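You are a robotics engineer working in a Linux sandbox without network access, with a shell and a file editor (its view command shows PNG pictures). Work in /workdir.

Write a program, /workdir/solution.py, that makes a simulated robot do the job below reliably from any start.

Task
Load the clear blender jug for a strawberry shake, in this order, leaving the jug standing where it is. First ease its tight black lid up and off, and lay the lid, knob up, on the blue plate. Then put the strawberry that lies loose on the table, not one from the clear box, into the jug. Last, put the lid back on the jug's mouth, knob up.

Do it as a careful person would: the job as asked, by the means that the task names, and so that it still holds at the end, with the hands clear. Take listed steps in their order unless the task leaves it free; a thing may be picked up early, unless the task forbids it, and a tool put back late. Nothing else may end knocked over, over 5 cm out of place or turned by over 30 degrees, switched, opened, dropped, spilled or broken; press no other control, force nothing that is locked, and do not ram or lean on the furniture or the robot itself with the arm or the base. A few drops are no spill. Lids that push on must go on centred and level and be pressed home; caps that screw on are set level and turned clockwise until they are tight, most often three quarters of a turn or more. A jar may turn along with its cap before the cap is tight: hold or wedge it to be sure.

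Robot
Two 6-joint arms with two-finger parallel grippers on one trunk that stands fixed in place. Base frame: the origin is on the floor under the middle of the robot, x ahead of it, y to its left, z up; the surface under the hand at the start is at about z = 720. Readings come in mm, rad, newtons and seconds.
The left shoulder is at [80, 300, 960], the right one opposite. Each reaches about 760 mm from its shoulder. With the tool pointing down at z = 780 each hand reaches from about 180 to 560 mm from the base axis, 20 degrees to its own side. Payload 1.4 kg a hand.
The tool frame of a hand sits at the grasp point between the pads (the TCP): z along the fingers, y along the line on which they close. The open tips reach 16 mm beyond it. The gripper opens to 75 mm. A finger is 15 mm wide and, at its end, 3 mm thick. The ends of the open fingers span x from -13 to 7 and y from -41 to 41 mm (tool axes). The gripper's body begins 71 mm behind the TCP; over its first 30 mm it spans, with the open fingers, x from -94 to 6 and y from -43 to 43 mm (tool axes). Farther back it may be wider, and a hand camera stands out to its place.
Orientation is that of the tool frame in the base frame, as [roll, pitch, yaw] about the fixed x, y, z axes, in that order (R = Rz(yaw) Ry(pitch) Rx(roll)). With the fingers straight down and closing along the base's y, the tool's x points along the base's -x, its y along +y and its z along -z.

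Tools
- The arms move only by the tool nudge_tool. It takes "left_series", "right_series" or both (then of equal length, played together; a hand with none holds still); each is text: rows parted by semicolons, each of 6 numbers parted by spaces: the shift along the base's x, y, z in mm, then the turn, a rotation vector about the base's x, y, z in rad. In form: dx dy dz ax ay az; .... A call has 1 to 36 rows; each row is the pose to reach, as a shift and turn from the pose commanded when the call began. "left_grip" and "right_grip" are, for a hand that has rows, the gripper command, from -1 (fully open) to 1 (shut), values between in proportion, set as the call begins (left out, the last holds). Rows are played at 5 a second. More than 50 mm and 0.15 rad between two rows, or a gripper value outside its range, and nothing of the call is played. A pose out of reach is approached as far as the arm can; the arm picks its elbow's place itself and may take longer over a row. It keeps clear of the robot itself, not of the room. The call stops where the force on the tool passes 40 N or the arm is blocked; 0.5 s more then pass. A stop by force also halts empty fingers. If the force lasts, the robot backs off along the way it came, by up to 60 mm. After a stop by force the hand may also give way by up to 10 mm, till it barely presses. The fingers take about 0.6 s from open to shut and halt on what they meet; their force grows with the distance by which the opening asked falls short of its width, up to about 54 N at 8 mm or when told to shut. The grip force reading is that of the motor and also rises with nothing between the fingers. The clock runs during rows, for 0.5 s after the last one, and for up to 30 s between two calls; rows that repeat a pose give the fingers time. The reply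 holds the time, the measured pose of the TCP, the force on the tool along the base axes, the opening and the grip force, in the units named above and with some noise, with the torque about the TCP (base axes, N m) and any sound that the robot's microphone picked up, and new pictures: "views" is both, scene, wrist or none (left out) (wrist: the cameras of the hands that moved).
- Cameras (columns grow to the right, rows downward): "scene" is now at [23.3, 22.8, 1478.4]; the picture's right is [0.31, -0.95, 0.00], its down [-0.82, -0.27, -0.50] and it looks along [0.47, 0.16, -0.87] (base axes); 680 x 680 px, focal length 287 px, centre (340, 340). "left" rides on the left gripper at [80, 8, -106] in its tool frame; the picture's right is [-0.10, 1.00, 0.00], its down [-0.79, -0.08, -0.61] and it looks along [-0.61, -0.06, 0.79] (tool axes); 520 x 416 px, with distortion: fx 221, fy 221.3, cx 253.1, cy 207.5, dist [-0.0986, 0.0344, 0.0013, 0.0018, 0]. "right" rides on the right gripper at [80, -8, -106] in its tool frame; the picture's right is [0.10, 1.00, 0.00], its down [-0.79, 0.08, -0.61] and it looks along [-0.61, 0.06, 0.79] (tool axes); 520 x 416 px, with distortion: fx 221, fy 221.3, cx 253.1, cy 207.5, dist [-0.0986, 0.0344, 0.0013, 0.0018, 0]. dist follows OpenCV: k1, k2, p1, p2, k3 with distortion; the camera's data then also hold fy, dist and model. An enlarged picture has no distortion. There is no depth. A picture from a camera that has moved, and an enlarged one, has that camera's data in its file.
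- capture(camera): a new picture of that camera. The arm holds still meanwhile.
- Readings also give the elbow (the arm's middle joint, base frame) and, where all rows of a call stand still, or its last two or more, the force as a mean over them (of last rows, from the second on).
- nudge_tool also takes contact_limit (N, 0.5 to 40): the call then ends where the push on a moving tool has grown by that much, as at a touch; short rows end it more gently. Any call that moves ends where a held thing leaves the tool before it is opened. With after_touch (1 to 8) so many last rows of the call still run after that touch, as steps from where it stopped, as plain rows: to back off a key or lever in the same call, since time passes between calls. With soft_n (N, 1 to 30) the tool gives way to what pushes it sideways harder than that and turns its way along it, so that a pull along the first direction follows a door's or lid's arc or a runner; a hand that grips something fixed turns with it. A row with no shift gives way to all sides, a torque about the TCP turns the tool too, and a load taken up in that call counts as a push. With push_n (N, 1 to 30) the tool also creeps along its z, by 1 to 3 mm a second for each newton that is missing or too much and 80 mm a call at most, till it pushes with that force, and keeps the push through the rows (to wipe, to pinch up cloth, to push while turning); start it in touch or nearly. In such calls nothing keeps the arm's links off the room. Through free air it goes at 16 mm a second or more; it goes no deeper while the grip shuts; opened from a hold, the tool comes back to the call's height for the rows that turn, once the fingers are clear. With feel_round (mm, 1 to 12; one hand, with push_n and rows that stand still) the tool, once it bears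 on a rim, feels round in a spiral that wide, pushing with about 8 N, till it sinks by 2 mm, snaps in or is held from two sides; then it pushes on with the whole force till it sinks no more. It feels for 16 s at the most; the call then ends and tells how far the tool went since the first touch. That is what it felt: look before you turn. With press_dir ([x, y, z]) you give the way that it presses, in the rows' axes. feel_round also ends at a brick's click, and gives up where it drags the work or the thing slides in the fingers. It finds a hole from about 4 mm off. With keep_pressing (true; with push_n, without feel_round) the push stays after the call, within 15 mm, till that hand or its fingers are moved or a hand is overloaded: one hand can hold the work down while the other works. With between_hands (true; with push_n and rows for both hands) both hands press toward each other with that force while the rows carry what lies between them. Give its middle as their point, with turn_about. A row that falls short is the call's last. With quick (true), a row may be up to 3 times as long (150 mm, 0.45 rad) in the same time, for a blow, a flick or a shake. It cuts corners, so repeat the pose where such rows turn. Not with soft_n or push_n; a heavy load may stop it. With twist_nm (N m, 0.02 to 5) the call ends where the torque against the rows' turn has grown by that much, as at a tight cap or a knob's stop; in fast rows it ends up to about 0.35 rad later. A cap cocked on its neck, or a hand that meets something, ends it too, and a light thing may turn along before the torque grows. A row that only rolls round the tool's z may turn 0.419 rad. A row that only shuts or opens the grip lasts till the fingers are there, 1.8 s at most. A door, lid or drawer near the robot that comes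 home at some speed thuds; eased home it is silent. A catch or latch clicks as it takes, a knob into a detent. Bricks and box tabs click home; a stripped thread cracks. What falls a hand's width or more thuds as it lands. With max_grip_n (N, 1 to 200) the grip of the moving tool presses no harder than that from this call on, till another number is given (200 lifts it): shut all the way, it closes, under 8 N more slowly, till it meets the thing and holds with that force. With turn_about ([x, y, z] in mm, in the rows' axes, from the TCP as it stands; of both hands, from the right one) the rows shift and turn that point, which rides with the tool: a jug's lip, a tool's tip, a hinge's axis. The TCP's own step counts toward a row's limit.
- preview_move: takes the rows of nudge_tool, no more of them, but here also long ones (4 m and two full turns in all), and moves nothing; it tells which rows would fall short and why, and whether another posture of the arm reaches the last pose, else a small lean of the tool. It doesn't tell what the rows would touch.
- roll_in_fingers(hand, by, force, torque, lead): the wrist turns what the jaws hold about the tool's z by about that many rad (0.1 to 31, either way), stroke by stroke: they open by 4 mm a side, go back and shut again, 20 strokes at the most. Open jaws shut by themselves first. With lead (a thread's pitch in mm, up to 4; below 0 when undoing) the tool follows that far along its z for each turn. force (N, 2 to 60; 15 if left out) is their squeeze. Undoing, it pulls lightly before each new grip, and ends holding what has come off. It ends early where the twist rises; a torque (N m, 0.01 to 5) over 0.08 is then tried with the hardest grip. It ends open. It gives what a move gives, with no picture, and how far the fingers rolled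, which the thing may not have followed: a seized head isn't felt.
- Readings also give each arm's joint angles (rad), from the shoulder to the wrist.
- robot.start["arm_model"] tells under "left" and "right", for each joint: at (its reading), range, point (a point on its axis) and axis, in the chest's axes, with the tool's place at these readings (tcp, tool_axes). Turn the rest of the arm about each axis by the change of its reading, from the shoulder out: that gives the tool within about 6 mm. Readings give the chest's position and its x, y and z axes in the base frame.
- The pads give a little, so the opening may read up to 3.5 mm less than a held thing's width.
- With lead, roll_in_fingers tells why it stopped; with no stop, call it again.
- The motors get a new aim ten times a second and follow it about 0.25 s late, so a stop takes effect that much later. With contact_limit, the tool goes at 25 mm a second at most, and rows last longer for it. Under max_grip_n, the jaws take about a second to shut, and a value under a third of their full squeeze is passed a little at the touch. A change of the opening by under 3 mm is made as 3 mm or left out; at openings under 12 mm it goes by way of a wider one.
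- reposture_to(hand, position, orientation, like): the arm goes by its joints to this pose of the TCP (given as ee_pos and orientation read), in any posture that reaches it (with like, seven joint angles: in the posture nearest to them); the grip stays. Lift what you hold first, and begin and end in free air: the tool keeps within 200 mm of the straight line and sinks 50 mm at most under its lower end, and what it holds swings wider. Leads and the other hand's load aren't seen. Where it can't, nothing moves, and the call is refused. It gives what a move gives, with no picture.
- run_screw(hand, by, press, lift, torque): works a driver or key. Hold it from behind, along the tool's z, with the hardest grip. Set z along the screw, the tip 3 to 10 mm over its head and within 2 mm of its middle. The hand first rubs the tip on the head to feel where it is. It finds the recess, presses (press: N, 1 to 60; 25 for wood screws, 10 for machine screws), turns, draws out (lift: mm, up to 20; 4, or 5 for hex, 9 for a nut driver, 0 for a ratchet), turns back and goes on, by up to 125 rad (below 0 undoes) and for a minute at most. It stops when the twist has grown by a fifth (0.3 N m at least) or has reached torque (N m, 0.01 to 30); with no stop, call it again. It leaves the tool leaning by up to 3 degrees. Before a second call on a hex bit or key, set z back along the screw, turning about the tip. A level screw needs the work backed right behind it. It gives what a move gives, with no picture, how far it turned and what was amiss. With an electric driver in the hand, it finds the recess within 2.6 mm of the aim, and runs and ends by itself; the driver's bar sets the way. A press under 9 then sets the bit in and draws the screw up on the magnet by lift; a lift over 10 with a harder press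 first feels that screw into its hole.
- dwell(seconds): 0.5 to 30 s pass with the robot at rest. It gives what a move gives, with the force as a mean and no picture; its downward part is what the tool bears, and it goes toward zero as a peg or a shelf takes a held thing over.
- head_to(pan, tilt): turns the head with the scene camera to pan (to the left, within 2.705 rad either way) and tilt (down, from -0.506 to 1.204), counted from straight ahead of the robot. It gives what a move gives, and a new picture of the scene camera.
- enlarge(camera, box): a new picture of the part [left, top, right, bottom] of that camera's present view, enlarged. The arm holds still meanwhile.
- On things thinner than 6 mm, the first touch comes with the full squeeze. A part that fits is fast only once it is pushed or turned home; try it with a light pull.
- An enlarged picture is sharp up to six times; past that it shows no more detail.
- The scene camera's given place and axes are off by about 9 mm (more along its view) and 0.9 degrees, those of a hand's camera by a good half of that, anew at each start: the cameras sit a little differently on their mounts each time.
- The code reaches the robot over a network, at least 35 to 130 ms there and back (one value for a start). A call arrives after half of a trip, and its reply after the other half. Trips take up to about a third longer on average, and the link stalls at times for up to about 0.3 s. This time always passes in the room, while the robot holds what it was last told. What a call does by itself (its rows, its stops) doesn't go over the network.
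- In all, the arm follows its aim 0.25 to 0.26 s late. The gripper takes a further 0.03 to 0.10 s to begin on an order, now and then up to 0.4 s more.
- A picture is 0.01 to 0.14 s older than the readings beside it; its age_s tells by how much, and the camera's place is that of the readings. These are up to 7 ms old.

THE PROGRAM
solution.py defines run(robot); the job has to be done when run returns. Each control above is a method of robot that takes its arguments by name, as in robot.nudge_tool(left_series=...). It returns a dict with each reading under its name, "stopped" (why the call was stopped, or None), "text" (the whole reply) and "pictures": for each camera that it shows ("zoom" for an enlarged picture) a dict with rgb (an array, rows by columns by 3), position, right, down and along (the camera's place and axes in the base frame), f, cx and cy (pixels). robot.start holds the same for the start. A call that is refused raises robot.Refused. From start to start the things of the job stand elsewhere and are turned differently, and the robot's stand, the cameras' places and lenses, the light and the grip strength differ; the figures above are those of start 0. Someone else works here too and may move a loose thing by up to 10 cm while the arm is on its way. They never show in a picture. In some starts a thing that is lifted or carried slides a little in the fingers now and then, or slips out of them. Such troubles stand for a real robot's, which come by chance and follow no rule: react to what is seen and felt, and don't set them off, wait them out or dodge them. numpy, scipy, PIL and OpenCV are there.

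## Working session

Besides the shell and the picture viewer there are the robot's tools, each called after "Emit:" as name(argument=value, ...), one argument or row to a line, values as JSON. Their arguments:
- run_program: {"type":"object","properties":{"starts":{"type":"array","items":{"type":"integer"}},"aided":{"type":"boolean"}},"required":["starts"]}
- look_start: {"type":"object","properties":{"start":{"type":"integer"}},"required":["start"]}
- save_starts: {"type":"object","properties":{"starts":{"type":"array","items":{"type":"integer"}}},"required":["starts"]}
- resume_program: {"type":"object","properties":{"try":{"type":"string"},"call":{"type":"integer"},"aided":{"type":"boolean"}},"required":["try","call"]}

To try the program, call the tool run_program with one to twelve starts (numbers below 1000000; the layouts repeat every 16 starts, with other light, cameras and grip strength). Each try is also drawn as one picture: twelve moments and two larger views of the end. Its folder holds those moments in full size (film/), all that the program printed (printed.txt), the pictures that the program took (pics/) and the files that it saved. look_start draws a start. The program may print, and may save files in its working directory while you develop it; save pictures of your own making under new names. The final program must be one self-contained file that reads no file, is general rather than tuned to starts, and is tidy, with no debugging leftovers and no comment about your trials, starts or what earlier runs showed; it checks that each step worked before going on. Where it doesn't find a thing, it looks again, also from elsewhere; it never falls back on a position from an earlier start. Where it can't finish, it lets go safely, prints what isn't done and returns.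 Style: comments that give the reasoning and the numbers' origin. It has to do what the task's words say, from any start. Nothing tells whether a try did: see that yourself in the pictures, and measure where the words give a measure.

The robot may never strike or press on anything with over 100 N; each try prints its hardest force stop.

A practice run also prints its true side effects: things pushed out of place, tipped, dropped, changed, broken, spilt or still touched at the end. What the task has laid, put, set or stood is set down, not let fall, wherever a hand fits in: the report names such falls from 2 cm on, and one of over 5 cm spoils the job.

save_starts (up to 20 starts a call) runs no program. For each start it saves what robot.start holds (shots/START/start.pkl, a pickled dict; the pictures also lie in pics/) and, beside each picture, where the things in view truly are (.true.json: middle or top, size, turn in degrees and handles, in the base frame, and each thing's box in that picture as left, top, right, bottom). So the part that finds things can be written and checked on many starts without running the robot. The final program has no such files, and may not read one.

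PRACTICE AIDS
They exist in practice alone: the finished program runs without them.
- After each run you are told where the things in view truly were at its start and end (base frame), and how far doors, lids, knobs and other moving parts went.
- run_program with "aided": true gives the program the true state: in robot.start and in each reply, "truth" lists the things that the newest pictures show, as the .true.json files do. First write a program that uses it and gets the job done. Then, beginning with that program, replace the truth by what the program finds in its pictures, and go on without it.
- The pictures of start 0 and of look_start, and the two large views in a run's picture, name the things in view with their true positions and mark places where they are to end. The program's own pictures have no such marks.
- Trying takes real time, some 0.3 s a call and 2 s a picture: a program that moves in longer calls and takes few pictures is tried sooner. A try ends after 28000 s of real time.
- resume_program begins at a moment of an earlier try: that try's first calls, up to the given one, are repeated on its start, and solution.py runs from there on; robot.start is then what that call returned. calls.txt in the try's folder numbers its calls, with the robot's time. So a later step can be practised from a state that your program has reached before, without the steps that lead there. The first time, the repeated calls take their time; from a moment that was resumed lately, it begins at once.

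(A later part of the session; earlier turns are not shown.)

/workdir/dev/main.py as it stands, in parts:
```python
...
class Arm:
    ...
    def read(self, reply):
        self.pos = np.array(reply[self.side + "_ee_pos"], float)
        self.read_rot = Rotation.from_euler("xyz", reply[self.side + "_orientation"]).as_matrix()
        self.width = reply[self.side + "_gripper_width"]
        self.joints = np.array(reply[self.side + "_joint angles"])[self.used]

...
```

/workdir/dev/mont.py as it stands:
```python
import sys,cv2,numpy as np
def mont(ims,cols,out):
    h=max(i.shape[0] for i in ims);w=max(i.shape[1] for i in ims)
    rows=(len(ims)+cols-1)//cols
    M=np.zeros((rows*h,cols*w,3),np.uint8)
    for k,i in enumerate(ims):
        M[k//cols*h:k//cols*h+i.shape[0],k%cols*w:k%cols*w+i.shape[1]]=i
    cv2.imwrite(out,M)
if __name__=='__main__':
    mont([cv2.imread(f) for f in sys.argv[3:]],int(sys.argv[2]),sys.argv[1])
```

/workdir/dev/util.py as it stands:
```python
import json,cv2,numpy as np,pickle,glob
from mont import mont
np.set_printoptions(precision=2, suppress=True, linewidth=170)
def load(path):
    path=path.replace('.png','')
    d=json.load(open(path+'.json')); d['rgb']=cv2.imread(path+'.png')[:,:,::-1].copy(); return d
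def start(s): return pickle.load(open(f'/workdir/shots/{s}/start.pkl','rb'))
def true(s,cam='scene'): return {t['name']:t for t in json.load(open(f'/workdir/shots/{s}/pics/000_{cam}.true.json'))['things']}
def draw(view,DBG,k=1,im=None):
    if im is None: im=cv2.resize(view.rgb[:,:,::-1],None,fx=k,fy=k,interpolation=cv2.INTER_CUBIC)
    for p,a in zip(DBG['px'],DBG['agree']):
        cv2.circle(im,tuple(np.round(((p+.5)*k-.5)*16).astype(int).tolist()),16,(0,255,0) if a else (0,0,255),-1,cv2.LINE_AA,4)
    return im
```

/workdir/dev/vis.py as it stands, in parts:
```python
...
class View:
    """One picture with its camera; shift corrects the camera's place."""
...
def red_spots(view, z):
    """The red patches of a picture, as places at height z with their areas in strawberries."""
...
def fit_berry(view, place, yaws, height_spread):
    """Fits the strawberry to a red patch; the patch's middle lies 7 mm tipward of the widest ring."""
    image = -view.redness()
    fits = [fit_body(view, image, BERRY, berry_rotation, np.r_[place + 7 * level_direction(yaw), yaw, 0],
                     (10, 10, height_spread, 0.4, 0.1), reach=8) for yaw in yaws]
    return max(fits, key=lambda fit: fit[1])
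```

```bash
    def park(self, wide=False):
        """Out of the head camera's view of the table, and higher than anything on it."""
        self.leave()
        if self.pos[2] < HIGH - 15:
            self.trim(np.r_[self.pos[:2], HIGH + 25], self.rot)
        x, y, heading = (150, 500, 1.0) if wide else (260, 400, 0.35)
        self.go(np.array([x, y * self.sign, HIGH + 25]), hand_rotation(heading * self.sign, 0.4),
                step=40, opening=OPEN)

    def press(self, point, force):
        """Adds so many newtons straight down on a held point.

        Each joint is wound up by what that force asks of it. Just aiming lower would bend
        the soft wrist and shove the light jug forward.
        """
        slopes = self.forward(self.joints)[2]
        load = -force * np.r_[UP, np.cross(point - self.pos, UP)]
        move = slopes @ (slopes.T @ load / 1000 / STIFFNESS)
        self.shift(move[:3], move[3:], step=6)

    def grasp(self, force, widths):
        """Shuts the fingers and checks by the opening that they hold the thing as meant."""
        self.shift(opening=0, hold=3, max_grip_n=force)
        if not widths[0] < self.width < widths[1]:
            raise Setback("the %s fingers shut to %.0f mm" % (self.side, self.width))
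        self.held_width, self.taken_at = self.width, (self.way_out, (self.pos, self.rot))

    def let_go(self, opening=OPEN):
        self.held_width = None
        self.shift(opening=opening, hold=3)

    def view_of(self, picture):
        view = View(picture, self.read_rot @ self.camera_shift)
        correction = self.rot @ self.read_rot.T
        view.eye = self.pos + correction @ (view.eye - self.pos)
        view.axes = view.axes @ correction.T
        return view

    def look(self):
        return self.view_of(self.robot.capture(camera=self.side)["pictures"][self.side])

    def find_camera(self, view):
        """Learns how the camera sits on its mount from where it sees the fully open fingers."""
        share = np.linspace(0, 1, 14)[:, None]
        edges = [(0, 1, share), (2, 3, np.linspace(0.15, 0.9, 6)[:, None]), (3, 4, share[1:])]
        points = np.vstack([FINGER[a] + (FINGER[b] - FINGER[a]) * t for a, b, t in edges])
        along = np.vstack([np.tile(unit(FINGER[b] - FINGER[a]), (len(t), 1)) for a, b, t in edges])
        points, along = np.vstack([points, points * [1, -1, 1]]), np.vstack([along, along * [-1, 1, -1]])

        def place(values):
            return self.pos + (points + values) @ self.rot.T

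        def outline(values):
            return place, unit(view.pixel(place(values + along)) - view.pixel(place(values)))[:, ::-1] * [1, -1]

        values, match = fit_edges(view, view.lightness(), outline, np.zeros(3), (6, 6, 6), (18, 12, 8, 4, 3))
        LOG('camera', self.side, values, match)
        if match > 0.7:
            self.camera_shift = self.camera_shift - values
        return match > 0.7


# ---------------------------------------------------------------------------------------
# The job

ATTEMPTS = 7          # for each step
CLEAR_VIEW = 0.6      # share of its outline that must match for a thing in plain view
PART_VIEW = 0.35      # and for one that the hand half hides
NEARBY = grid(9, 9, 3, (-8, -4, 0, 4, 8))   # where a lid is sought that has just been seen
BERRY_GRIP = 5.0      # N: soft food dents from 7 N on, and this holds ten times its weight
BERRY_OPENING = 70.0
PINCH = np.array([-3.0, 0.0, 2.0])   # middle of the pads' area near the tips (tool frame)


class Job:
    """Places kept here are in the head camera's coordinates; an arm adds its offset."""

    def __init__(self, robot):
        self.robot = robot
        self.left, self.right = self.arms = Arm(robot, "left"), Arm(robot, "right")
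        self.head_shift = np.zeros(3)
        self.scene = View(robot.start["pictures"]["scene"])
        self.seat = None     # the lid's pose when it is on the jug
        self.foot = None
        self.handle = np.empty((0, 3))
        self.plate = None
        self.tilt = None     # of the left hand on the lid
        self.lid_in_hand = None

    # --- finding things

    def close_up(self, point, radius):
        """The head camera's view of so many mm around a point, enlarged six times at most."""
        scene = self.scene
        half = max(scene.size[0] / 12, radius * scene.f[0] / ((point - scene.eye) @ scene.axes[2]))
        middle = np.clip(scene.pixel(point), half, scene.size - half)
        box = np.round(np.r_[middle - half, middle + half]).tolist()
        return View(self.robot.enlarge(camera="scene", box=box)["pictures"]["zoom"], self.head_shift)

    def jug_view(self):
        return self.close_up(self.seat[:3] - 80 * UP, 170)

    def overviews(self, by_hand=True):
        """Views of the table, each with a way to look closer, for as long as more are wanted:
        from the head, again with the free arms further aside, then from each free hand."""
        free = [arm for arm in self.arms if not arm.held_width]
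        for wide in (False, True):
            for arm in free if wide else ():
                arm.park(wide=True)
            self.scene = View(self.robot.capture(camera="scene")["pictures"]["scene"], self.head_shift)
            yield self.scene, self.close_up
        for arm in free if by_hand else ():
            arm.go(np.array([300, 240 * arm.sign, HIGH + 40]), hand_rotation(-0.3 * arm.sign, 0.4), hold=1)
            view = arm.look()
            arm.park()
            yield view, lambda point, radius, view=view: view

    def find_lid(self, heights, by_hand=True):
        """Seeks the lid at each of these heights; its size in a close view tells the true one."""
        for view, closer in self.overviews(by_hand):
            for height in heights:
                rough, _ = fit_lid(view, np.r_[WORK_MIDDLE + height * UP, 0, 0], grid(*WORK_HALF, 5), FLAT)
                along_sight = np.arange(-40, 41, 4)[:, None] * unit(rough[:3] - view.eye)
                lid, match = fit_lid(closer(rough[:3], 150), rough, along_sight)
                LOG('find lid', rough[:3], lid, match)
                if match > CLEAR_VIEW:
                    return lid
        raise Setback("the lid isn't to be seen")

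    def find_plate(self):
        for view, closer in self.overviews():
            rough, _ = fit_plate(view, WORK_MIDDLE + TABLE * UP, grid(*WORK_HALF, 8))
            plate, match = fit_plate(closer(rough, 150), rough, grid(16, 16, 8))
            LOG('find plate', rough, plate, match)
            if match > PART_VIEW:
                return plate
        raise Setback("the plate isn't to be seen")

    def find_berry(self):
        """The loose strawberry's pose, or None if it lies in the jug."""
        for view, closer in self.overviews():
            if self.berry_in_jug():
                return None
            places = lone_berries(view, TABLE + BERRY_RADIUS)
            for place in sorted(places, key=lambda place: apart(place, self.right.pivots[0])):
                close = closer(place, 60)
                for spot in lone_berries(close, place[2]):
                    if apart(spot, place) < 20:
                        berry, match = fit_berry(close, spot, np.radians(np.arange(0, 360, 30)), 5)
                        LOG('find berry', spot, berry, match)
                        if match > PART_VIEW:
                            return berry
        raise Setback("the loose strawberry isn't to be seen")

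    def berry_in_jug(self):
        """Seen from the head, one on the table behind the jug seems 49 mm or more off its axis."""
        spots = [(place, size) for place, size in red_spots(self.jug_view(), TABLE + BERRY_IN_JUG)
                 if apart(place, self.seat) < 65]
        places, sizes = [place for place, _ in spots], [size for _, size in spots]
        LOG('in jug', sum(sizes), np.average(places, 0, sizes) - self.seat[:3] if spots else '')
        return sum(sizes) > 0.2 and apart(np.average(places, 0, sizes), self.seat) < 40

    def follow_jug(self, view, across, least=0.0):
        """Takes in a shift of the jug that its foot shows, if it is least mm or more."""
        foot, match = fit_foot(view, self.foot, 0)
        if match < 0.7 * self.foot_match:
            foot, match = fit_foot(view, self.foot, across)
        LOG('foot', foot - self.foot, match, self.foot_match)
        if match >= 0.7 * self.foot_match and apart(foot, self.foot) >= least:
            self.seat[:3] += foot - self.foot
            self.foot = foot

    def survey(self):
        for arm in self.arms:
            found = arm.find_camera(arm.view_of(self.robot.start["pictures"][arm.side]))
            arm.park()
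            if not found:
                arm.find_camera(arm.look())
        # The head camera's height is corrected so that the seated lid is at its known height.
        self.seat = self.find_lid([MOUTH], by_hand=False)
        self.head_shift = self.head_shift + (MOUTH - self.seat[2]) * UP
        self.seat[2] = MOUTH
        self.plate = self.find_plate()
        self.foot, self.foot_match = fit_foot(self.jug_view(), self.seat[:3] - JUG_HEIGHT * UP, 6)
        LOG('seat', self.seat, 'foot', self.foot, self.foot_match)
        self.gauge(self.right, self.least_tilt(self.right, 30))
        self.right.park()
        # Less than 45 degrees would put the lid out of reach at the height it has to be lifted to.
        self.tilt = self.least_tilt(self.left, 45)
        self.gauge(self.left, self.tilt)

    def least_tilt(self, arm, lowest):
        """The hand's smallest tilt, from lowest degrees on, with which it gets well over the jug."""
        for tilt in np.radians(np.arange(lowest, 70, 3)):
            if arm.reaches(self.seat[:3] + 105 * UP, hand_rotation(arm.heading_to(self.seat), tilt)):
                return tilt
        raise Setback("the jug is out of the %s arm's reach" % arm.side)

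    def look_at_lid(self, arm, lid, heading, tilt):
        """Hovers 70 mm over and 25 mm short of the lid, where the hand camera shows all of it."""
        rot = hand_rotation(heading, tilt)
        hover = lid[:3] + 70 * UP - 25 * level_direction(heading) - rot @ TIP
        arm.enter(np.r_[hover[:2], MOUTH + 90], rot, opening=OPEN, hold=1)
        if arm.pos[2] > hover[2] + 30:
            arm.go(hover, rot, hold=1)
        lid, match = fit_lid(arm.look(), lid, grid(40, 40, 4, range(-25, 26, 5)))
        LOG('hover', lid, match)
        if match < CLEAR_VIEW:
            raise Setback("the lid isn't under the %s hand" % arm.side)
        return lid

    def gauge(self, arm, tilt):
        """The seated lid is level and at a known place, so it shows the errors of an arm's readings."""
        lid = self.look_at_lid(arm, np.r_[self.seat[:3] + arm.offset, 0, 0], arm.heading_to(self.seat), tilt)
        upright = lid_rotation(lid).T
        arm.bend = arm.read_rot.T @ upright @ arm.rot
        arm.offset = arm.pos + upright @ (lid[:3] - arm.pos) - self.seat[:3]
        LOG('gauge', arm.side, arm.offset, np.degrees(turn_of(arm.bend)))

    def clearance(self, arm, points):
        """The least distance of these points (the arm's coordinates) from the jug and its handle."""
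        points = points - self.seat[:3] - arm.offset
        wall = np.hypot(np.hypot(points[:, 0], points[:, 1]) - WALL_RADIUS, np.maximum(points[:, 2], 0))
        handle = np.linalg.norm(points[:, None] - self.handle, axis=2) - HANDLE_RADIUS
        return min(wall.min() - 1.5, handle.min(initial=np.inf))

    def way_is_free(self, arm, poses, points, margin):
        """Whether the arm reaches these poses and keeps a margin from the jug between them."""
        for (start, start_rot), (end, end_rot) in zip(poses, poses[1:]):
            twist = turn_of(end_rot @ start_rot.T)
            for share in np.linspace(0, 1, 2 + int(np.linalg.norm(end - start) / 20)):
                placed = start + share * (end - start) + points @ (turn(share * twist) @ start_rot).T
                if self.clearance(arm, placed) < margin:
                    return False
        return all(arm.reaches(*pose) for pose in poses)

    # --- the lid (left hand)

    def lid_heading(self, place):
        """The hand comes from the shoulder's side, or slantwise where the arm can't fold enough."""
        arm = self.left
        for slant in np.radians([0, -15, 15, -30, 30, -45, 45, -60, 60]):
            heading = arm.heading_to(place) + slant
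            rot = hand_rotation(heading, self.tilt)
            grip = place[:3] + KNOB_FOOT * UP - rot @ TIP
            if self.way_is_free(arm, [(np.r_[grip[:2], MOUTH + 90], rot), (grip, rot)], hand_points(OPEN), 10):
                return heading
        raise Setback("the left hand has no free way to the lid's place")

    def take_lid(self, lid):
        arm = self.left
        heading = self.lid_heading(lid[:3] + arm.offset)
        lid = self.look_at_lid(arm, lid + np.r_[arm.offset, 0, 0], heading, self.tilt)
        for height in (40, 26) + (KNOB_FOOT,) * 5:
            rot = lid_rotation(lid) @ hand_rotation(heading, self.tilt)
            arm.trim(lid[:3] + lid_rotation(lid) @ (height * UP) - rot @ TIP, rot, step=8, hold=1)
            lid, match = fit_lid(arm.look(), lid, NEARBY)
            miss = lid_rotation(lid).T @ (arm.pos + arm.rot @ TIP - lid[:3]) - KNOB_FOOT * UP
            LOG('near', lid, match, 'miss', miss)
            if match < 0.5:
                raise Setback("the lid has moved under the hand")
            # Further off than this, the closing fingers would drag the lid or pinch only the knob's edge.
            if np.hypot(*miss[:2]) < 2.5 and miss[2] < 1.5:
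                break
        arm.way_out = np.r_[arm.pos[:2], MOUTH + 90], hand_rotation(heading, self.tilt)
        arm.grasp(200, (44, 55))   # the knob is 49 mm wide, and hard
        self.note_lid(lid)
        return self.see_held_lid(), heading

    def note_lid(self, lid):
        arm = self.left
        self.lid_in_hand = arm.rot.T @ (lid[:3] - arm.pos), arm.rot.T @ lid_rotation(lid) @ UP

    def held_lid(self):
        """The held lid's pose by the arm's readings."""
        middle, axis = (self.left.rot @ vector for vector in self.lid_in_hand)
        return np.r_[self.left.pos + middle, -np.arcsin(axis[1]), np.arcsin(axis[0])]

    def see_held_lid(self):
        """Measures anew how the lid sits in the fingers, since it may have slid."""
        view, expected = self.left.look(), self.held_lid()
        lid, match = fit_lid(view, expected, NEARBY)
        for lean in grid(0.3, 0.3, 0.15)[:, :2] if match < CLEAR_VIEW else ():
            lid, match = max((lid, match), fit_lid(view, expected + np.r_[0, 0, 0, lean], NEARBY),
                             key=lambda fit: fit[1])
        LOG('held', lid, match, 'slid', lid - expected)
        if match < PART_VIEW:
            raise Setback("the lid isn't seen in the fingers")
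        self.note_lid(lid)
        return lid

    def lid_grip(self, place, heading):
        """The hand's pose that has the held lid level at a place."""
        middle, axis = self.lid_in_hand
        rot = hand_rotation(heading, self.tilt)
        rot = turn(np.cross(rot @ axis, UP)) @ rot
        return place - rot @ middle, rot

    def lift_lid(self, lid, heading):
        """Slowly up by more than the skirt's depth."""
        for _ in range(10):
            self.left.trim(*self.lid_grip(np.r_[lid[:2], self.held_lid()[2] + 10], heading), step=4)
            if self.held_lid()[2] > lid[2] + 18:
                return
        raise Setback("the lid doesn't come up")

    def ease_off(self, lid, heading):
        """Draws the lid out of the mouth; if the jug comes along, sets it down and rocks the lid."""
        arm = self.left
        arm.offset = lid[:3] - self.seat[:3] if self.is_seated(lid - np.r_[arm.offset, 0, 0], 3) else arm.offset
        for rock in (0.04, 0.07, 0.1):
            self.lift_lid(lid, heading)
            # A foot that has risen by 18 mm seems some 12 mm further from the head camera.
            foot, match = fit_foot(self.jug_view(), self.foot, 0)
            LOG('ease', foot - self.foot, match, self.foot_match)
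            if match > 0.5 * self.foot_match:
                return
            self.set_down(lid[:3], heading, leeway=4, force=1.5)
            for side in (1, -2, 2, -1):
                arm.shift(twist=side * rock * level_direction(heading), hold=1)
        self.set_down(lid[:3], heading, leeway=4, force=1.5)
        arm.let_go()
        raise Setback("the jug comes up with its lid")

    def set_down(self, place, heading, leeway, force):
        """Lowers the lid until it bears within leeway of the place's height, then presses it.

        The force reading is mostly the joints' friction, so a touch is told by the hand
        ceasing to sink. The press is taken back at the end, or the opened hand would jump.
        """
        arm = self.left
        stalls, pressed = 0, 0.0
        for _ in range(30):
            lid = self.held_lid()
            gap = lid[2] - place[2]
            if stalls and gap < leeway:
                arm.press(lid[:3], 1.5)
                pressed += 1.5
            else:
                arm.trim(*self.lid_grip(np.r_[place[:2], lid[2] - np.clip(gap + 1, 3, 6)], heading), step=3)
            stalls = stalls + 1 if lid[2] - self.held_lid()[2] < 1.5 else 0
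            LOG('lower', self.held_lid() - np.r_[place, 0, 0], pressed)
            if stalls and pressed >= force:
                arm.press(lid[:3], 1.5 - pressed)
                return
            if not stalls and pressed:
                pressed = 0.0
            if stalls > 3 and not pressed:
                break
        raise Setback("the lid comes to rest too high")

    def lay_lid(self):
        arm = self.left
        for _ in range(4):
            rest = self.plate + LID_ON_PLATE * UP + arm.offset
            heading = self.lid_heading(rest)
            high, low = np.r_[rest[:2], MOUTH + arm.offset[2] + 55], rest + 50 * UP
            if not all(self.clearance(arm, LID[0] + place) > 8 for place in np.linspace(high, rest, 12)):
                raise Setback("the plate is too close to the jug")
            arm.enter(*self.lid_grip(high, heading))
            arm.go(*self.lid_grip(low, heading), hold=1)
            lid = self.see_held_lid()
            # The plate is sought again over 110 mm, as far as someone may have moved it.
            view = self.close_up(self.plate + 20 * UP, 220)
            plate, match = fit_plate(view, self.plate, grid(112, 112, 8))
            LOG('plate', plate, match)
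            if match < 0.25:
                raise Setback("the plate isn't under the lid")
            moved, self.plate = apart(plate, self.plate), plate
            if moved < 20:
                break
        # The arm's errors here differ from those at the jug; the head sees lid and plate together.
        seen, match = fit_lid(view, lid - np.r_[arm.offset, 0, 0], grid(20, 20, 4, range(-15, 16, 5)))
        LOG('head lid', seen, match, 'offset', lid[:3] - seen[:3], 'was', arm.offset)
        rest = self.plate + LID_ON_PLATE * UP + (lid[:3] - seen[:3] if match > 0.45 else arm.offset)
        arm.trim(*self.lid_grip(rest + 18 * UP, heading), step=10)
        self.set_down(rest, heading, leeway=12, force=3)
        arm.let_go()

    def seat_lid(self):
        arm = self.left
        heading = arm.heading_to(self.seat)
        arm.enter(*self.lid_grip(self.seat[:3] + arm.offset + 55 * UP, heading))
        self.see_held_lid()
        arm.trim(*self.lid_grip(self.seat[:3] + arm.offset + 32 * UP, heading), step=8, hold=1)
        self.see_held_lid()
        self.follow_jug(self.jug_view(), 14)
        self.set_down(self.seat[:3] + arm.offset, heading, leeway=4, force=9)
        arm.let_go()

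    def is_seated(self, lid, slack=1):
        """Within the skirt's play, and far nearer to home than a lid with its skirt on the rim,
        which is 6 mm too high and leans by 0.09 rad."""
        miss = lid - self.seat
        return apart(lid, self.seat) < 6 and abs(miss[2]) < 3 * slack and np.hypot(*miss[3:]) < 0.035

    # --- the strawberry

    def plan_grasp(self, berry):
        """An arm and its poses on the strawberry, 80 mm over it and high above it.

        Best is an upright hand that shuts across the widest ring. It turns and leans away
        from that, 15 degrees at a time, as far as reach and the jug ask for it.
        """
        leans = [np.zeros(3)] + [size * level_direction(way) for size in np.radians([15, 30, 45])
                                 for way in np.radians(np.arange(0, 360, 30))]
        options = []
        for arm in self.arms:
            # Askew by 45 or 60 degrees, the pads would meet the cone's flank and squeeze it out.
            for skew, cost in ((0, 0), (15, 1), (-15, 1), (30, 4), (-30, 4), (75, 7), (-75, 7), (90, 6)):
                for yaw in berry[3] + np.radians([skew, skew + 180]):
                    for lean in leans:
                        rot = turn(lean) @ hand_rotation(yaw, 0)
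                        slope = abs(rot[2, 1])   # of the closing line: one finger nears the table
                        if slope < 0.27:
                            options.append((cost + (slope / 0.12) ** 2 + 8 * lean @ lean + 12 * (arm is self.left)
                                            - 0.5 * np.cos(yaw - arm.heading_to(berry)), arm, rot))
        points = hand_points(BERRY_OPENING)
        for _, arm, rot in sorted(options, key=lambda option: option[0]):
            grip = self.berry_grip(berry + np.r_[arm.offset, 0, 0], rot)
            if apart(grip, arm.pivots[0]) > 700 or not self.way_is_free(arm, [(grip, rot), (grip + 80 * UP, rot)], points, 18):
                continue
            outward = level_direction(arm.heading_to(grip) - np.pi / 2)
            for tilt in np.radians([0, 15, 30, 45]):
                high = np.r_[grip[:2], HIGH + arm.offset[2]], turn(tilt * outward) @ rot
                if self.way_is_free(arm, [(grip + 80 * UP, rot), high], points, 18):
                    return arm, rot, high
        raise Setback("no hand has a free way to the strawberry")

    @staticmethod
    def berry_grip(berry, rot):
        """Where the TCP goes. Taken end to end, the middle is 11 mm tipward of the widest ring."""
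        axis = level_direction(berry[3])
        middle = berry[:3] - 11 * abs(axis @ rot[:, 1]) * axis
        return middle - rot @ PINCH + max(0, abs(rot[2, 1]) * BERRY_OPENING / 2 - 3) * UP

    @staticmethod
    def see_berry(arm, berry, within):
        view = arm.look()
        for place in lone_berries(view, berry[2]):
            if apart(place, berry) < within + 7:
                seen, match = fit_berry(view, place, berry[3] + np.radians([0, -30, 30]), 10)
                LOG('see berry', seen, match)
                if match > 0.5 and abs(seen[3] - berry[3]) < 0.5:
                    return seen
        raise Setback("the strawberry has moved")

    def take_berry(self, berry):
        arm, rot, high = self.plan_grasp(berry)
        LOG('plan', arm.side, rot[:, 2], np.degrees(np.arcsin(level_direction(berry[3]) @ rot[:, 1])), high[1][:, 2])
        berry = berry + np.r_[arm.offset, 0, 0]
        arm.enter(*high, opening=BERRY_OPENING)
        arm.go(self.berry_grip(berry, rot) + 80 * UP, rot, step=20, hold=1)
        berry = self.see_berry(arm, berry, 35)
        # At 45 mm the fingertips are still above the strawberry.
        for height in (45, 0, 0, 0):
            arm.trim(self.berry_grip(berry, rot) + height * UP, rot, step=10, hold=1)
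            berry = self.see_berry(arm, berry, 12)
            miss = arm.pos - self.berry_grip(berry, rot)
            LOG('miss', miss)
            if np.hypot(*miss[:2]) < 4 and miss[2] < 4:
                break
        try:
            arm.grasp(BERRY_GRIP, (39, 58))   # under 39 mm the pads are on the taper
        except Setback:
            arm.let_go(BERRY_OPENING)
            raise
        finally:
            arm.go(arm.pos + 80 * UP, rot, step=10)
        return arm

    def plan_release(self, arm):
        """The gripper is wider than the mouth, so only the fingers go in: as deep as they fit."""
        mouth = self.seat[:3] + arm.offset
        points = hand_points(arm.held_width + 14)
        for depth in range(60, -11, -5):
            for tilt in np.radians(np.arange(0, 66, 5)):
                for slant in np.radians([0, -25, 25]):
                    heading = arm.heading_to(mouth) + slant
                    rot = hand_rotation(heading, tilt)
                    for ahead in (0, 12, 24):
                        place = mouth + ahead * level_direction(heading)
                        poses = [(place - depth * UP, rot), (place + 55 * UP, rot)]
                        if self.clearance(arm, poses[0][0] + points @ rot.T) > 12 and self.way_is_free(arm, poses, points, 12):
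                            LOG('release', depth, np.degrees(tilt), np.degrees(slant), ahead)
                            return poses
        raise Setback("the %s hand has no free way into the jug" % arm.side)

    def put_berry_in(self, arm):
        (low, rot), (high, _) = self.plan_release(arm)
        arm.enter(high, rot, step=20)
        arm.trim(high - 25 * UP, rot, step=10, hold=1)
        arm.trim(low + 10 * UP, rot, step=8)
        arm.trim(low, rot, step=5, hold=1)
        LOG('release miss', arm.pos - low)
        arm.let_go(arm.width + 14)

    # --- the steps

    def lid_to_plate(self):
        arm = self.left
        if arm.held_width:
            self.plate = self.find_plate()
        else:
            lid = self.seat.copy() if arm.way_out else self.find_lid([MOUTH, TABLE + 15])
            on_jug = lid[2] > MOUTH - 50
            lid, heading = self.take_lid(lid)
            if on_jug:
                self.ease_off(lid, heading)
            else:
                self.lift_lid(lid, heading)
        self.lay_lid()
        arm.park()
        lid, self.plate = self.find_lid([TABLE + LID_ON_PLATE, MOUTH]), self.find_plate()
        # The lid's rim is 26 mm narrower than the plate's.
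        if apart(lid, self.plate) > 22 or lid[2] > TABLE + 40 or np.hypot(*lid[3:]) > 0.12:
            raise Setback("the lid doesn't lie on the plate")

    def berry_to_jug(self):
        arm = next((arm for arm in self.arms if arm.held_width), None)
        if arm is None:
            view = self.jug_view()
            # With the lid off, the foot's own shadow can pass for a shift of 10 mm.
            self.follow_jug(view, 100, least=15)
            self.handle = fit_handle(view, self.seat[:3])
            LOG('handle', np.degrees(np.arctan2(self.handle[0, 1], self.handle[0, 0])))
            berry = self.find_berry()
            if berry is None:
                return
            arm = self.take_berry(berry)
        self.put_berry_in(arm)
        arm.park()
        if not self.berry_in_jug():
            raise Setback("the strawberry isn't in the jug")

    def lid_to_jug(self):
        arm = self.left
        if not arm.held_width:
            lid = self.find_lid([TABLE + LID_ON_PLATE, MOUTH])
            self.follow_jug(self.jug_view(), 100, least=15)
            self.lift_lid(*self.take_lid(lid))
        self.seat_lid()
        arm.park()
        lid = self.find_lid([MOUTH, TABLE + 15])
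        self.follow_jug(self.jug_view(), 14)
        LOG('end', lid - self.seat)
        if not self.is_seated(lid):
            raise Setback("the lid isn't home on the jug")

    def attempt(self, step):
        for _ in range(ATTEMPTS):
            try:
                step()
                return True
            except (Setback, self.robot.Refused) as setback:
                print("Setback:", setback)
                LOG('SETBACK', setback)
                self.back_off()
        return False

    def back_off(self, give_up=False):
        """Frees the hands. What they hold is kept, or on giving up put back where it was taken."""
        for arm in self.arms:
            for _ in range(2):   # a second time if the thing slips out on the way
                try:
                    if arm.held_width and give_up:
                        above, grip = arm.taken_at
                        arm.enter(*above)
                        arm.trim(grip[0] + 20 * UP, grip[1], step=15)
                        arm.trim(grip[0] - 5 * UP, grip[1], step=5)
                        arm.let_go()
                    if arm.held_width:
                        arm.leave()
                    else:
                        arm.park()
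                    break
                except (Setback, self.robot.Refused) as setback:
                    print("Setback:", setback)

    def run(self):
        steps = [(self.survey, "finding the jug and the plate"),
                 (self.lid_to_plate, "laying the lid on the plate"),
                 (self.berry_to_jug, "putting the strawberry into the jug"),
                 (self.lid_to_jug, "putting the lid back on")]
        for number, (step, _) in enumerate(steps):
            if not self.attempt(step):
                self.back_off(give_up=True)
                print("Not done:", "; ".join(name for _, name in steps[number:]))
                return
        print("Done: the strawberry is in the jug and the lid is back on.")


def run(robot):
    Job(robot).run()
E
cat > tail.py <<'E'

# ---- development wrapper
import pickle as _pk
np.set_printoptions(precision=1, suppress=True, linewidth=200)
_OUT=open('log.txt','w')
def LOG_OUTLINE(*a): pass
def LOG(*a):
    def f(x):
        if isinstance(x,tuple): return ' '.join(str(f(y)) for y in x)
        if isinstance(x,np.ndarray) and x.shape==(5,): return '%s %s'%(x[:3],np.degrees(x[3:]))
        return '%.2f'%x if isinstance(x,float) else x
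    _OUT.write(' '.join(str(f(x)) for x in a)+'\n'); _OUT.flush()
class _Logged:
    def __init__(s,robot):
        s.r=robot; s.start=robot.start; s.Refused=robot.Refused; s.log=[('start',{},s.strip(robot.start))]; s.n=0
    def strip(s,r):
        d=dict(r)
        if 'pictures' in d: d['pictures']={k:{a:b for a,b in p.items() if a!='rgb'} for k,p in d['pictures'].items()}
        return d
    def __getattr__(s,n):
        def f(**k):
            r=getattr(s.r,n)(**k); s.log.append((n,k,s.strip(r))); s.n+=1
            if n in ('capture','enlarge'):
                LOG('  #%d'%s.n,n,k['camera'],'|',' | '.join('%s %s t%s y%s'%(t['name'].split()[-1],[int(c) for c in t['centre']],t.get('tilt'),int(t.get('yaw',0))) for t in r.get('truth') or [] if t['name'] in ('blender lid','blender jug','strawberry','side plate')))
            for l in r['text'].split('\n'):
                if l.startswith('heard') or 'out of reach' in l: LOG('     #%d'%s.n,l)
            return r
        return f
_run=run
def run(robot):
    L=_Logged(robot)
    try: _run(L)
    finally:
        _pk.dump(L.log,open('log.pkl','wb'))
E
sh build.sh
```

```text
(no output)
```

Emit:
run_program(
  starts=[1,3,5,6],
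  aided=true,
)

```text
start 1: the program ran to its end; ended at 173 s after 143 calls; force stops 0; side effects: none; picture: runs/012_start1/film.png
truly, at the start (base frame, mm): blender lid middle [518.0, 47.0, 932.0], turned 112.0 degrees; side plate middle [487.0, 416.0, 730.0], turned 113.0 degrees; strawberry middle [615.0, -133.0, 742.0], turned 8.0 degrees; blender jug middle [509.0, 70.0, 823.0], turned 112.0 degrees; dough ball middle [805.0, 282.0, 753.0]; pastry board middle [800.0, 280.0, 728.0], turned -88.0 degrees
truly, at the end (base frame, mm): blender lid middle [491.0, 419.0, 746.0], turned 157.0 degrees; side plate middle [487.0, 416.0, 730.0], turned 112.0 degrees; strawberry middle [615.0, -133.0, 742.0], turned 8.0 degrees; blender jug middle [509.0, 70.0, 823.0], turned 112.0 degrees
Setback: the strawberry has moved
Setback: the right hand doesn't get to its place
Setback: the strawberry has moved
Setback: the strawberry has moved
Setback: the strawberry has moved
Setback: the right hand doesn't get to its place
Setback: the strawberry has moved
Not done: putting the strawberry into the jug; putting the lid back on

start 3: the program ran to its end; ended at 136 s after 120 calls; force stops 0; side effects: none; picture: runs/012_start3/film.png
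truly, at the start (base frame, mm): blender lid middle [489.0, -50.0, 932.0], turned -171.0 degrees; side plate middle [401.0, 171.0, 730.0], turned -92.0 degrees; strawberry middle [544.0, -235.0, 742.0], turned 26.0 degrees; blender jug middle [464.0, -54.0, 823.0], turned -171.0 degrees; dough ball middle [755.0, 182.0, 753.0]; pastry board middle [750.0, 180.0, 728.0], turned -88.0 degrees; glass measuring jug middle [665.0, 643.0, 779.0], turned -33.0 degrees
truly, at the end (base frame, mm): blender lid middle [491.0, -50.0, 932.0], turned -175.0 degrees; side plate middle [401.0, 171.0, 730.0], turned -92.0 degrees; strawberry middle [461.0, -43.0, 765.0], turned 77.0 degrees; blender jug middle [465.0, -54.0, 823.0], turned -171.0 degrees
Done: the strawberry is in the jug and the lid is back on.

start 5: the program ran to its end; ended at 140 s after 115 calls; force stops 0; side effects: none; picture: runs/012_start5/film.png
truly, at the start (base frame, mm): blender lid middle [580.0, 0.0, 932.0], turned -90.0 degrees; side plate middle [435.0, 322.0, 730.0], turned 54.0 degrees; strawberry middle [422.0, -108.0, 742.0], turned 147.0 degrees; blender jug middle [580.0, -25.0, 823.0], turned -90.0 degrees; dough ball middle [755.0, 232.0, 753.0]; pastry board middle [750.0, 230.0, 728.0], turned -88.0 degrees
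truly, at the end (base frame, mm): blender lid middle [579.0, 1.0, 932.0], turned -89.0 degrees; side plate middle [435.0, 322.0, 730.0], turned 54.0 degrees; strawberry middle [565.0, -14.0, 775.0], turned 56.0 degrees; blender jug middle [580.0, -25.0, 823.0], turned -90.0 degrees
Done: the strawberry is in the jug and the lid is back on.

start 6: the program ran to its end; ended at 137 s after 117 calls; force stops 0; side effects: none; picture: runs/012_start6/film.png
truly, at the start (base frame, mm): blender lid middle [414.0, -43.0, 932.0], turned -27.0 degrees; side plate middle [442.0, 332.0, 730.0], turned 70.0 degrees; strawberry middle [414.0, -259.0, 742.0], turned 38.0 degrees; blender jug middle [436.0, -55.0, 823.0], turned -28.0 degrees; dough ball middle [705.0, 232.0, 753.0]; pastry board middle [700.0, 230.0, 728.0], turned -88.0 degrees; cooling rack middle [770.0, -160.0, 729.0], turned 0.0 degrees
truly, at the end (base frame, mm): blender lid middle [416.0, -45.0, 932.0], turned -27.0 degrees; side plate middle [442.0, 332.0, 730.0], turned 70.0 degrees; strawberry middle [393.0, -63.0, 764.0], turned -47.0 degrees; blender jug middle [436.0, -55.0, 823.0], turned -27.0 degrees
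Done: the strawberry is in the jug and the lid is back on.
```

```bash
cd /workdir; sed -n '/^handle/,$p' runs/012_start1/log.txt | sed 's/| lid.*| strawberry/| berry/; s/| jug.*//' | cut -c1-190 | head -52; ls runs/012_start1/pics | grep right.png
```

```text
handle 114.00
  #55 capture scene | berry [615, -133, 742] t0 y8 
  #56 enlarge scene | berry [615, -133, 742] t0 y8 
in jug 0 
  #57 enlarge scene | berry [615, -133, 742] t0 y8 
find berry [ 615.3 -132.7  742. ] [ 620.  -132.   740.6] [6.5 8.2] 0.90
plan right [ 0.5 -0.  -0.9] 0.86 [ 0.7  0.1 -0.7]
right t 62.70 pos [ 619.  -143.6  979.4] by [362.4 259.  -33.4] f [-9.9 -4.  -2.9] w 69.90 
right t 65.20 pos [ 621.  -141.5  795.5] by [   3.5    3.1 -173.1] f [ 2.9  1.1 -1. ] w 69.90 
  #60 capture right | berry [615, -133, 742] t0 y8 
SETBACK the strawberry has moved
left t 66.00 pos [ 257.4  398.4 1013.6] by [-5.6 -2.1 -9.7] f [0.6 0.5 2.2] w 75.10 
right t 68.40 pos [ 629.8 -136.4  972.4] by [  1.5   1.  179.9] f [11.4  3.2  2.5] w 69.90 
     #63 right hand out of reach, approached as far as the arm can: row 2 (row 2: the arm can't take that pose from this posture; short by 12.0 mm and 0.0 rad)
right t 69.30 pos [ 624.5 -138.2 1007.2] by [ 0.   0.  42.6] f [ 4.8  1.6 -0.5] w 69.90 
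right t 72.30 pos [ 261.1 -398.  1017.1] by [-364.5 -261.8    7.8] f [-3.2  2.4 -5.1] w 75.10 
  #65 enlarge scene | berry [615, -133, 742] t0 y8 
foot [0. 0. 0.] 0.72 0.74
handle 114.00
  #66 capture scene | berry [615, -133, 742] t0 y8 
  #67 enlarge scene | berry [615, -133, 742] t0 y8 
in jug 0 
  #68 enlarge scene | berry [615, -133, 742] t0 y8 
find berry [ 615.4 -132.7  742. ] [ 619.5 -131.9  741.2] [6.5 8.2] 0.93
plan right [ 0.5 -0.  -0.9] 0.86 [ 0.7  0.1 -0.7]
right t 76.80 pos [ 618.  -141.8  984.6] by [360.9 257.6 -41.7] f [-6.9 -2.7 -1.8] w 69.90 
right t 79.30 pos [ 618.5 -141.2  787.5] by [   4.     1.4 -177.7] f [ 6.5  2.1 -3.1] w 69.90 
right t 80.30 pos [ 643.7 -133.7  848.2] by [ 3.5  0.8 19.4] f [ 0.  -0.3  3.3] w 69.90 
right t 81.60 pos [ 611.3 -144.5  783.6] by [-21.7  -6.7 -41.3] f [2.7 1.6 0.7] w 69.90 
SETBACK the right hand doesn't get to its place
left t 82.40 pos [ 256.8  399.1 1013.3] by [2.6 1.6 1.4] f [ 0.8 -1.4  0.6] w 75.10 
right t 84.90 pos [ 618.9 -142.3  956.3] by [ 10.7   4.1 191.8] f [-5.4 -1.6 -3.5] w 69.90 
right t 85.70 pos [ 618.1 -141.8  974.5] by [ 3.1  1.9 19.1] f [-11.2  -4.2  -6.1] w 69.90 
     #76 right hand out of reach, approached as far as the arm can: row 2 (row 2: the arm can't take that pose from this posture; short by 8.0 mm and 0.0 rad)
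right t 86.70 pos [ 619.1 -141.3 1019.2] by [ 0.   0.  40.5] f [-2.4 -0.2  0.5] w 69.90 
right t 89.60 pos [ 260.4 -397.6 1012.5] by [-359.1 -258.7   -4.2] f [ 1.4  0.8 -1. ] w 75.10 
  #78 enlarge scene | berry [615, -133, 742] t0 y8 
foot [0.1 0.  0. ] 0.70 0.74
handle 114.00
  #79 capture scene | berry [615, -133, 742] t0 y8 
  #80 enlarge scene | berry [615, -133, 742] t0 y8 
in jug 0 
  #81 enlarge scene | berry [615, -133, 742] t0 y8 
find berry [ 615.4 -132.7  742. ] [ 619.6 -132.   740.9] [6.4 8.5] 0.93
plan right [ 0.5 -0.  -0.9] 0.85 [ 0.7  0.1 -0.7]
right t 94.10 pos [ 619.6 -144.4  984.2] by [361.7 257.2 -37.1] f [-6.6 -2.7 -2.6] w 69.90 
right t 96.70 pos [ 622.6 -141.9  795.3] by [   2.5    4.  -177.6] f [ 8.6  2.1 -1.6] w 69.90 
  #84 capture right | berry [615, -133, 742] t0 y8 
SETBACK the strawberry has moved
left t 97.50 pos [ 258.3  399.2 1013.7] by [3.2 0.9 1.7] f [-2.1 -0.1 -1.8] w 75.10 
right t 100.00 pos [ 627.6 -136.2  973. ] by [ -0.5   1.5 180.1] f [-6.4 -1.8 -3.9] w 69.90 
     #87 right hand out of reach, approached as far as the arm can: row 2 (row 2: the arm can't take that pose from this posture; short by 12.0 mm and 0.0 rad)
000_right.png
012_right.png
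070_right.png
098_right.png
111_right.png
113_right.png
126_right.png
128_right.png
156_right.png
159_right.png
```

```bash
cd /workdir/dev; cat > t.py <<'E'
from util import *
L=pickle.load(open('../runs/012_start1/log.pkl','rb'))
for i in (58,59,62,63,69,70,71,72,74,75):
    n,k,r=L[i]; tot=np.array(k['right_series'].split(';')[-1].split(),float)
    print(i,r['t'],tot,np.array(r['right_ee_pos']),np.array(r['right_orientation']),np.array(r['right_joint angles']),[l for l in r['text'].split('\n') if not any(l.startswith(x) for x in ('t:','left','right_','chest','head','right joints'))][:3])
E
python3 t.py; python3 mont.py m.png 2 ../runs/012_start1/pics/070_right.png ../runs/012_start1/pics/098_right.png ../runs/012_start1/pics/111_right.png ../runs/012_start1/pics/113_right.png
```

```text
58 62.7 [362.4  259.03 -33.35  -0.06  -0.39   0.44] [ 619.  -143.6  979.4] [ 3.12  0.7  -3.06] [0.29 0.83 0.   0.76 0.86 1.69 0.17] []
59 65.2 [   3.5     3.13 -173.12   -0.08    0.25    0.  ] [ 621.  -141.5  795.5] [-3.08  0.41 -3.02] [0.3  1.4  0.   0.29 1.05 1.7  0.17] []
62 68.4 [  1.5    1.03 179.95   0.09  -0.28  -0.  ] [ 629.8 -136.4  972.4] [ 3.12  0.72 -3.06] [0.3  0.88 0.   0.72 0.83 1.7  0.17] []
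63 69.3 [ 0.   0.  42.6  0.   0.   0. ] [ 624.5 -138.2 1007.2] [ 3.13  0.71 -3.06] [0.3  1.01 0.   0.31 1.12 1.7  0.17] ["right hand out of reach, approached as far as the arm can: row 2 (row 2: the arm can't take that pose from this posture; short by 12.0 mm and 0.0 rad)"]
69 76.8 [360.9  257.64 -41.65  -0.06  -0.37   0.44] [ 618.  -141.8  984.6] [ 3.12  0.71 -3.07] [0.3  0.82 0.   0.77 0.85 1.69 0.17] []
70 79.3 [   4.      1.44 -177.71   -0.08    0.27   -0.  ] [ 618.5 -141.2  787.5] [-3.08  0.4  -3.02] [0.3  1.4  0.   0.33 1.03 1.7  0.16] []
71 80.3 [ 3.5   0.84 19.39  0.02 -0.04 -0.01] [ 643.7 -133.7  848.2] [-3.12  0.56 -3.04] [0.3  1.24 0.   0.45 0.91 1.7  0.17] []
72 81.6 [-21.7   -6.66 -41.31  -0.03   0.11  -0.  ] [ 611.3 -144.5  783.6] [-3.09  0.37 -3.02] [0.3  1.35 0.   0.45 0.99 1.69 0.17] []
74 84.9 [ 10.7    4.14 191.85   0.09  -0.32  -0.  ] [ 618.9 -142.3  956.3] [ 3.14  0.65 -3.06] [0.3  0.89 0.   0.73 0.88 1.7  0.17] []
75 85.7 [ 3.1   1.94 19.15  0.01 -0.05  0.  ] [ 618.1 -141.8  974.5] [ 3.13  0.68 -3.06] [0.3  0.85 0.   0.75 0.87 1.7  0.17] []
```

View /workdir/dev/m.png

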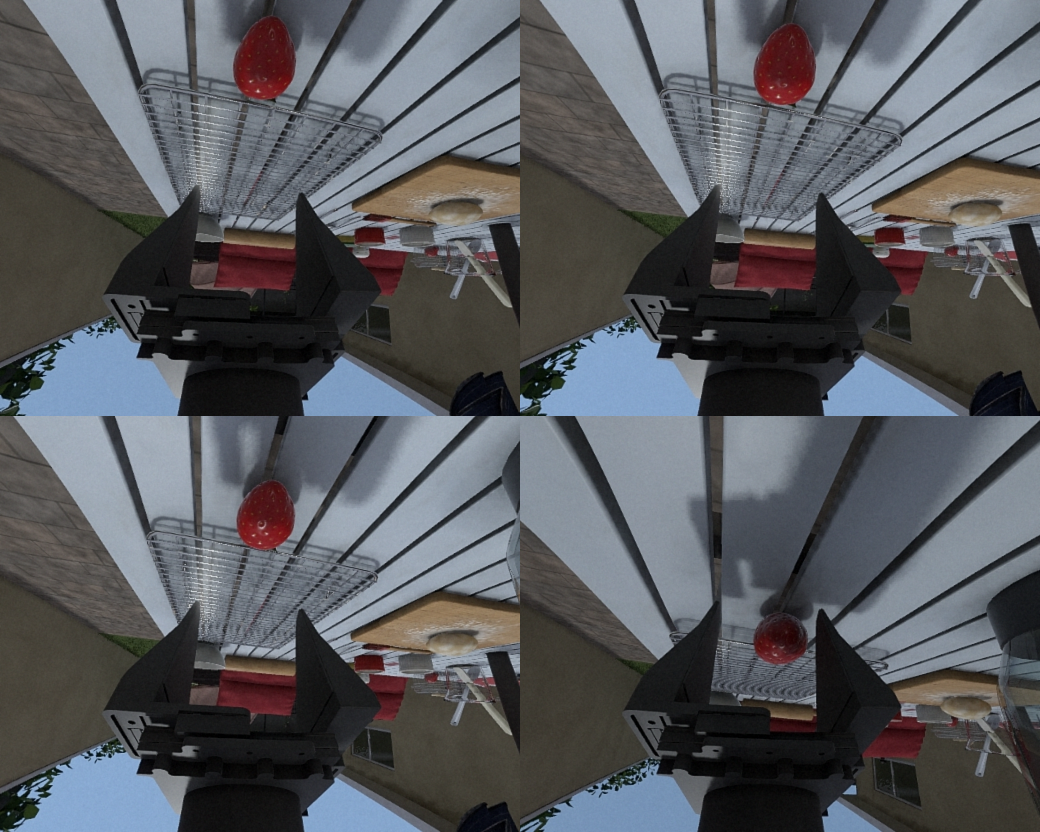

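```bash
cd /workdir/dev; grep -E "^(gauge|camera|seat)" ../runs/012_start1/log.txt; grep -B3 -A3 "see berry" ../runs/012_start1/log.txt | cut -c1-130 | head -20; cat > t.py <<'E'
from util import *
exec(open('vis.py').read())
def LOG_OUTLINE(*a): pass
for n in (70,98,111,113):
    v=View(load(f'../runs/012_start1/pics/{n:03d}_right.png'))
    print(n,v.eye,[(p,round(s,2)) for p,s in red_spots(v,728) if s>.1])
    p=[p for p,s in red_spots(v,742) if s>.3 and p[0]<700][0]
    b,m=fit_berry(v,p,[0.1,-.4,.6],10); print('   ',b[:3],np.degrees(b[3:]),m)
import collections
B=collections.defaultdict(list)
for d in glob.glob('../runs/01[12]_start*'):
    L=pickle.load(open(d+'/log.pkl','rb')); last={s:np.array(L[0][2][s+'_ee_pos']) for s in('left','right')}
    for n,k,r in L[1:]:
        if n!='nudge_tool': continue
        s='left' if 'left_series' in k else 'right'; tot=np.array(k[s+'_series'].split(';')[-1].split(),float); p=np.array(r[s+'_ee_pos'])
        if 'out of reach' not in r['text'] and np.linalg.norm(tot[:3])>14: B[round(r[s+'_joint angles'][3]*5)/5].append(np.linalg.norm(p-last[s]-tot[:3]))
        last[s]=p
for e in sorted(B): print(e,len(B[e]),np.percentile(B[e],[50,90,100]))
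E
python3 t.py
```

```text
camera left [ 1.7 -2.8  2.1] 0.92
camera right [-13.7  -0.7  12.3] 0.94
seat [515.7  45.3 925. ] [0.8 0.6] foot [513.5  47.9 720. ] 0.74
gauge right [  6.3  -8.1 -14.6] [ 0.7 -4.8 -0.7]
gauge left [ 3.3  0.6 -3.4] [-0.3 -1.3  0.3]
right t 108.50 pos [ 621.4 -143.1  983.5] by [364.  256.5 -36.5] f [-7.7 -3.8 -3.6] w 69.90 
right t 111.20 pos [ 619.8 -143.   797.9] by [   0.8    2.7 -176.9] f [12.6  3.9 -1.8] w 69.90 
  #95 capture right | lid [491, 419, 746] t0 y157 | plate [487, 416, 730] t0 y112 | strawberry [615, -133, 742] t0 y8 | jug [509, 
see berry [ 611.8 -141.8  711.8] [1.6 9.3] 0.97
right t 113.10 pos [ 611.1 -142.7  766. ] by [-12.3   0.9 -40.8] f [-15.5  -5.9   1.1] w 69.90 
  #97 capture right | lid [491, 419, 746] t0 y157 | plate [487, 416, 730] t0 y112 | strawberry [615, -133, 742] t0 y8 | jug [509, 
SETBACK the strawberry has moved
--
right t 124.80 pos [ 616.8 -142.2  975.8] by [359.5 260.9 -47.5] f [-12.5  -4.9  -3.7] w 69.90 
right t 127.40 pos [ 621.6 -140.3  801.3] by [   5.4    1.8 -169.2] f [10.6  2.6 -0.3] w 69.90 
  #108 capture right | lid [491, 419, 746] t0 y157 | plate [487, 416, 730] t0 y112 | strawberry [615, -133, 742] t0 y8 | jug [509,
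see berry [ 611.4 -142.5  711.5] [2.6 7.7] 0.93
right t 129.20 pos [ 605.1 -144.6  759.9] by [-14.4  -2.6 -44.5] f [-14.2  -5.2   1. ] w 69.90 
  #110 capture right | lid [491, 419, 746] t0 y157 | plate [487, 416, 730] t0 y112 | strawberry [615, -133, 742] t0 y8 | jug [509,
SETBACK the strawberry has moved
--
right t 159.30 pos [ 621.6 -141.7  982.7] by [361.4 259.4 -41.3] f [10.5  2.6  4.3] w 69.90 
right t 162.00 pos [ 616.7 -141.9  796.8] by [   0.6    1.3 -176. ] f [1.9 0.3 0.7] w 69.90 
  #135 capture right | lid [491, 419, 746] t0 y157 | plate [487, 416, 730] t0 y112 | strawberry [615, -133, 742] t0 y8 | jug [509,
see berry [ 612.1 -142.2  709.9] [2.1 7.4] 0.90
70 [ 509.7 -156.   857.2] [(array([ 572.44, -149.5 ,  728.  ]), np.float64(0.67)), (array([759.82,  46.3 , 728.  ]), np.float64(0.45))]
    [ 598.4  -146.99  690.93] [4.6  8.22] 0.8571428571428571
98 [ 510.1 -156.6  856.1] [(array([ 576.58, -148.76,  728.  ]), np.float64(0.68)), (array([764.14,  48.25, 728.  ]), np.float64(0.45))]
    [ 603.08 -146.26  691.18] [ 1.04 10.01] 0.875
111 [ 508.8 -157.1  861.3] [(array([ 602.57, -142.54,  728.  ]), np.float64(0.81))]
    [ 621.81 -140.31  707.82] [ 0.63 13.87] 0.975
113 [ 496.2 -158.2  822. ] [(array([ 734.27, -115.29,  728.  ]), np.float64(1.32))]
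    [ 699.09 -125.11  740.14] [-6.66 -2.18] 0.5789473684210527
0.2 1 [10.93 10.93 10.93]
0.4 9 [18.4  31.62 47.13]
0.6 11 [ 9.49 16.65 24.79]
0.8 24 [ 7.97 13.78 19.5 ]
1.0 26 [ 4.54 12.1  64.  ]
1.2 23 [ 4.52  8.95 18.47]
1.4 11 [ 3.51  5.23 59.62]
1.6 21 [ 5.07 13.82 54.9 ]
1.8 18 [ 5.2  12.75 25.72]
2.0 61 [ 4.87  9.14 20.19]
2.2 19 [ 4.64 12.37 20.51]
2.4 13 [ 5.35 17.36 23.17]
2.6 12 [4.29 6.67 9.73]
2.8 6 [ 4.56 18.77 30.41]
```

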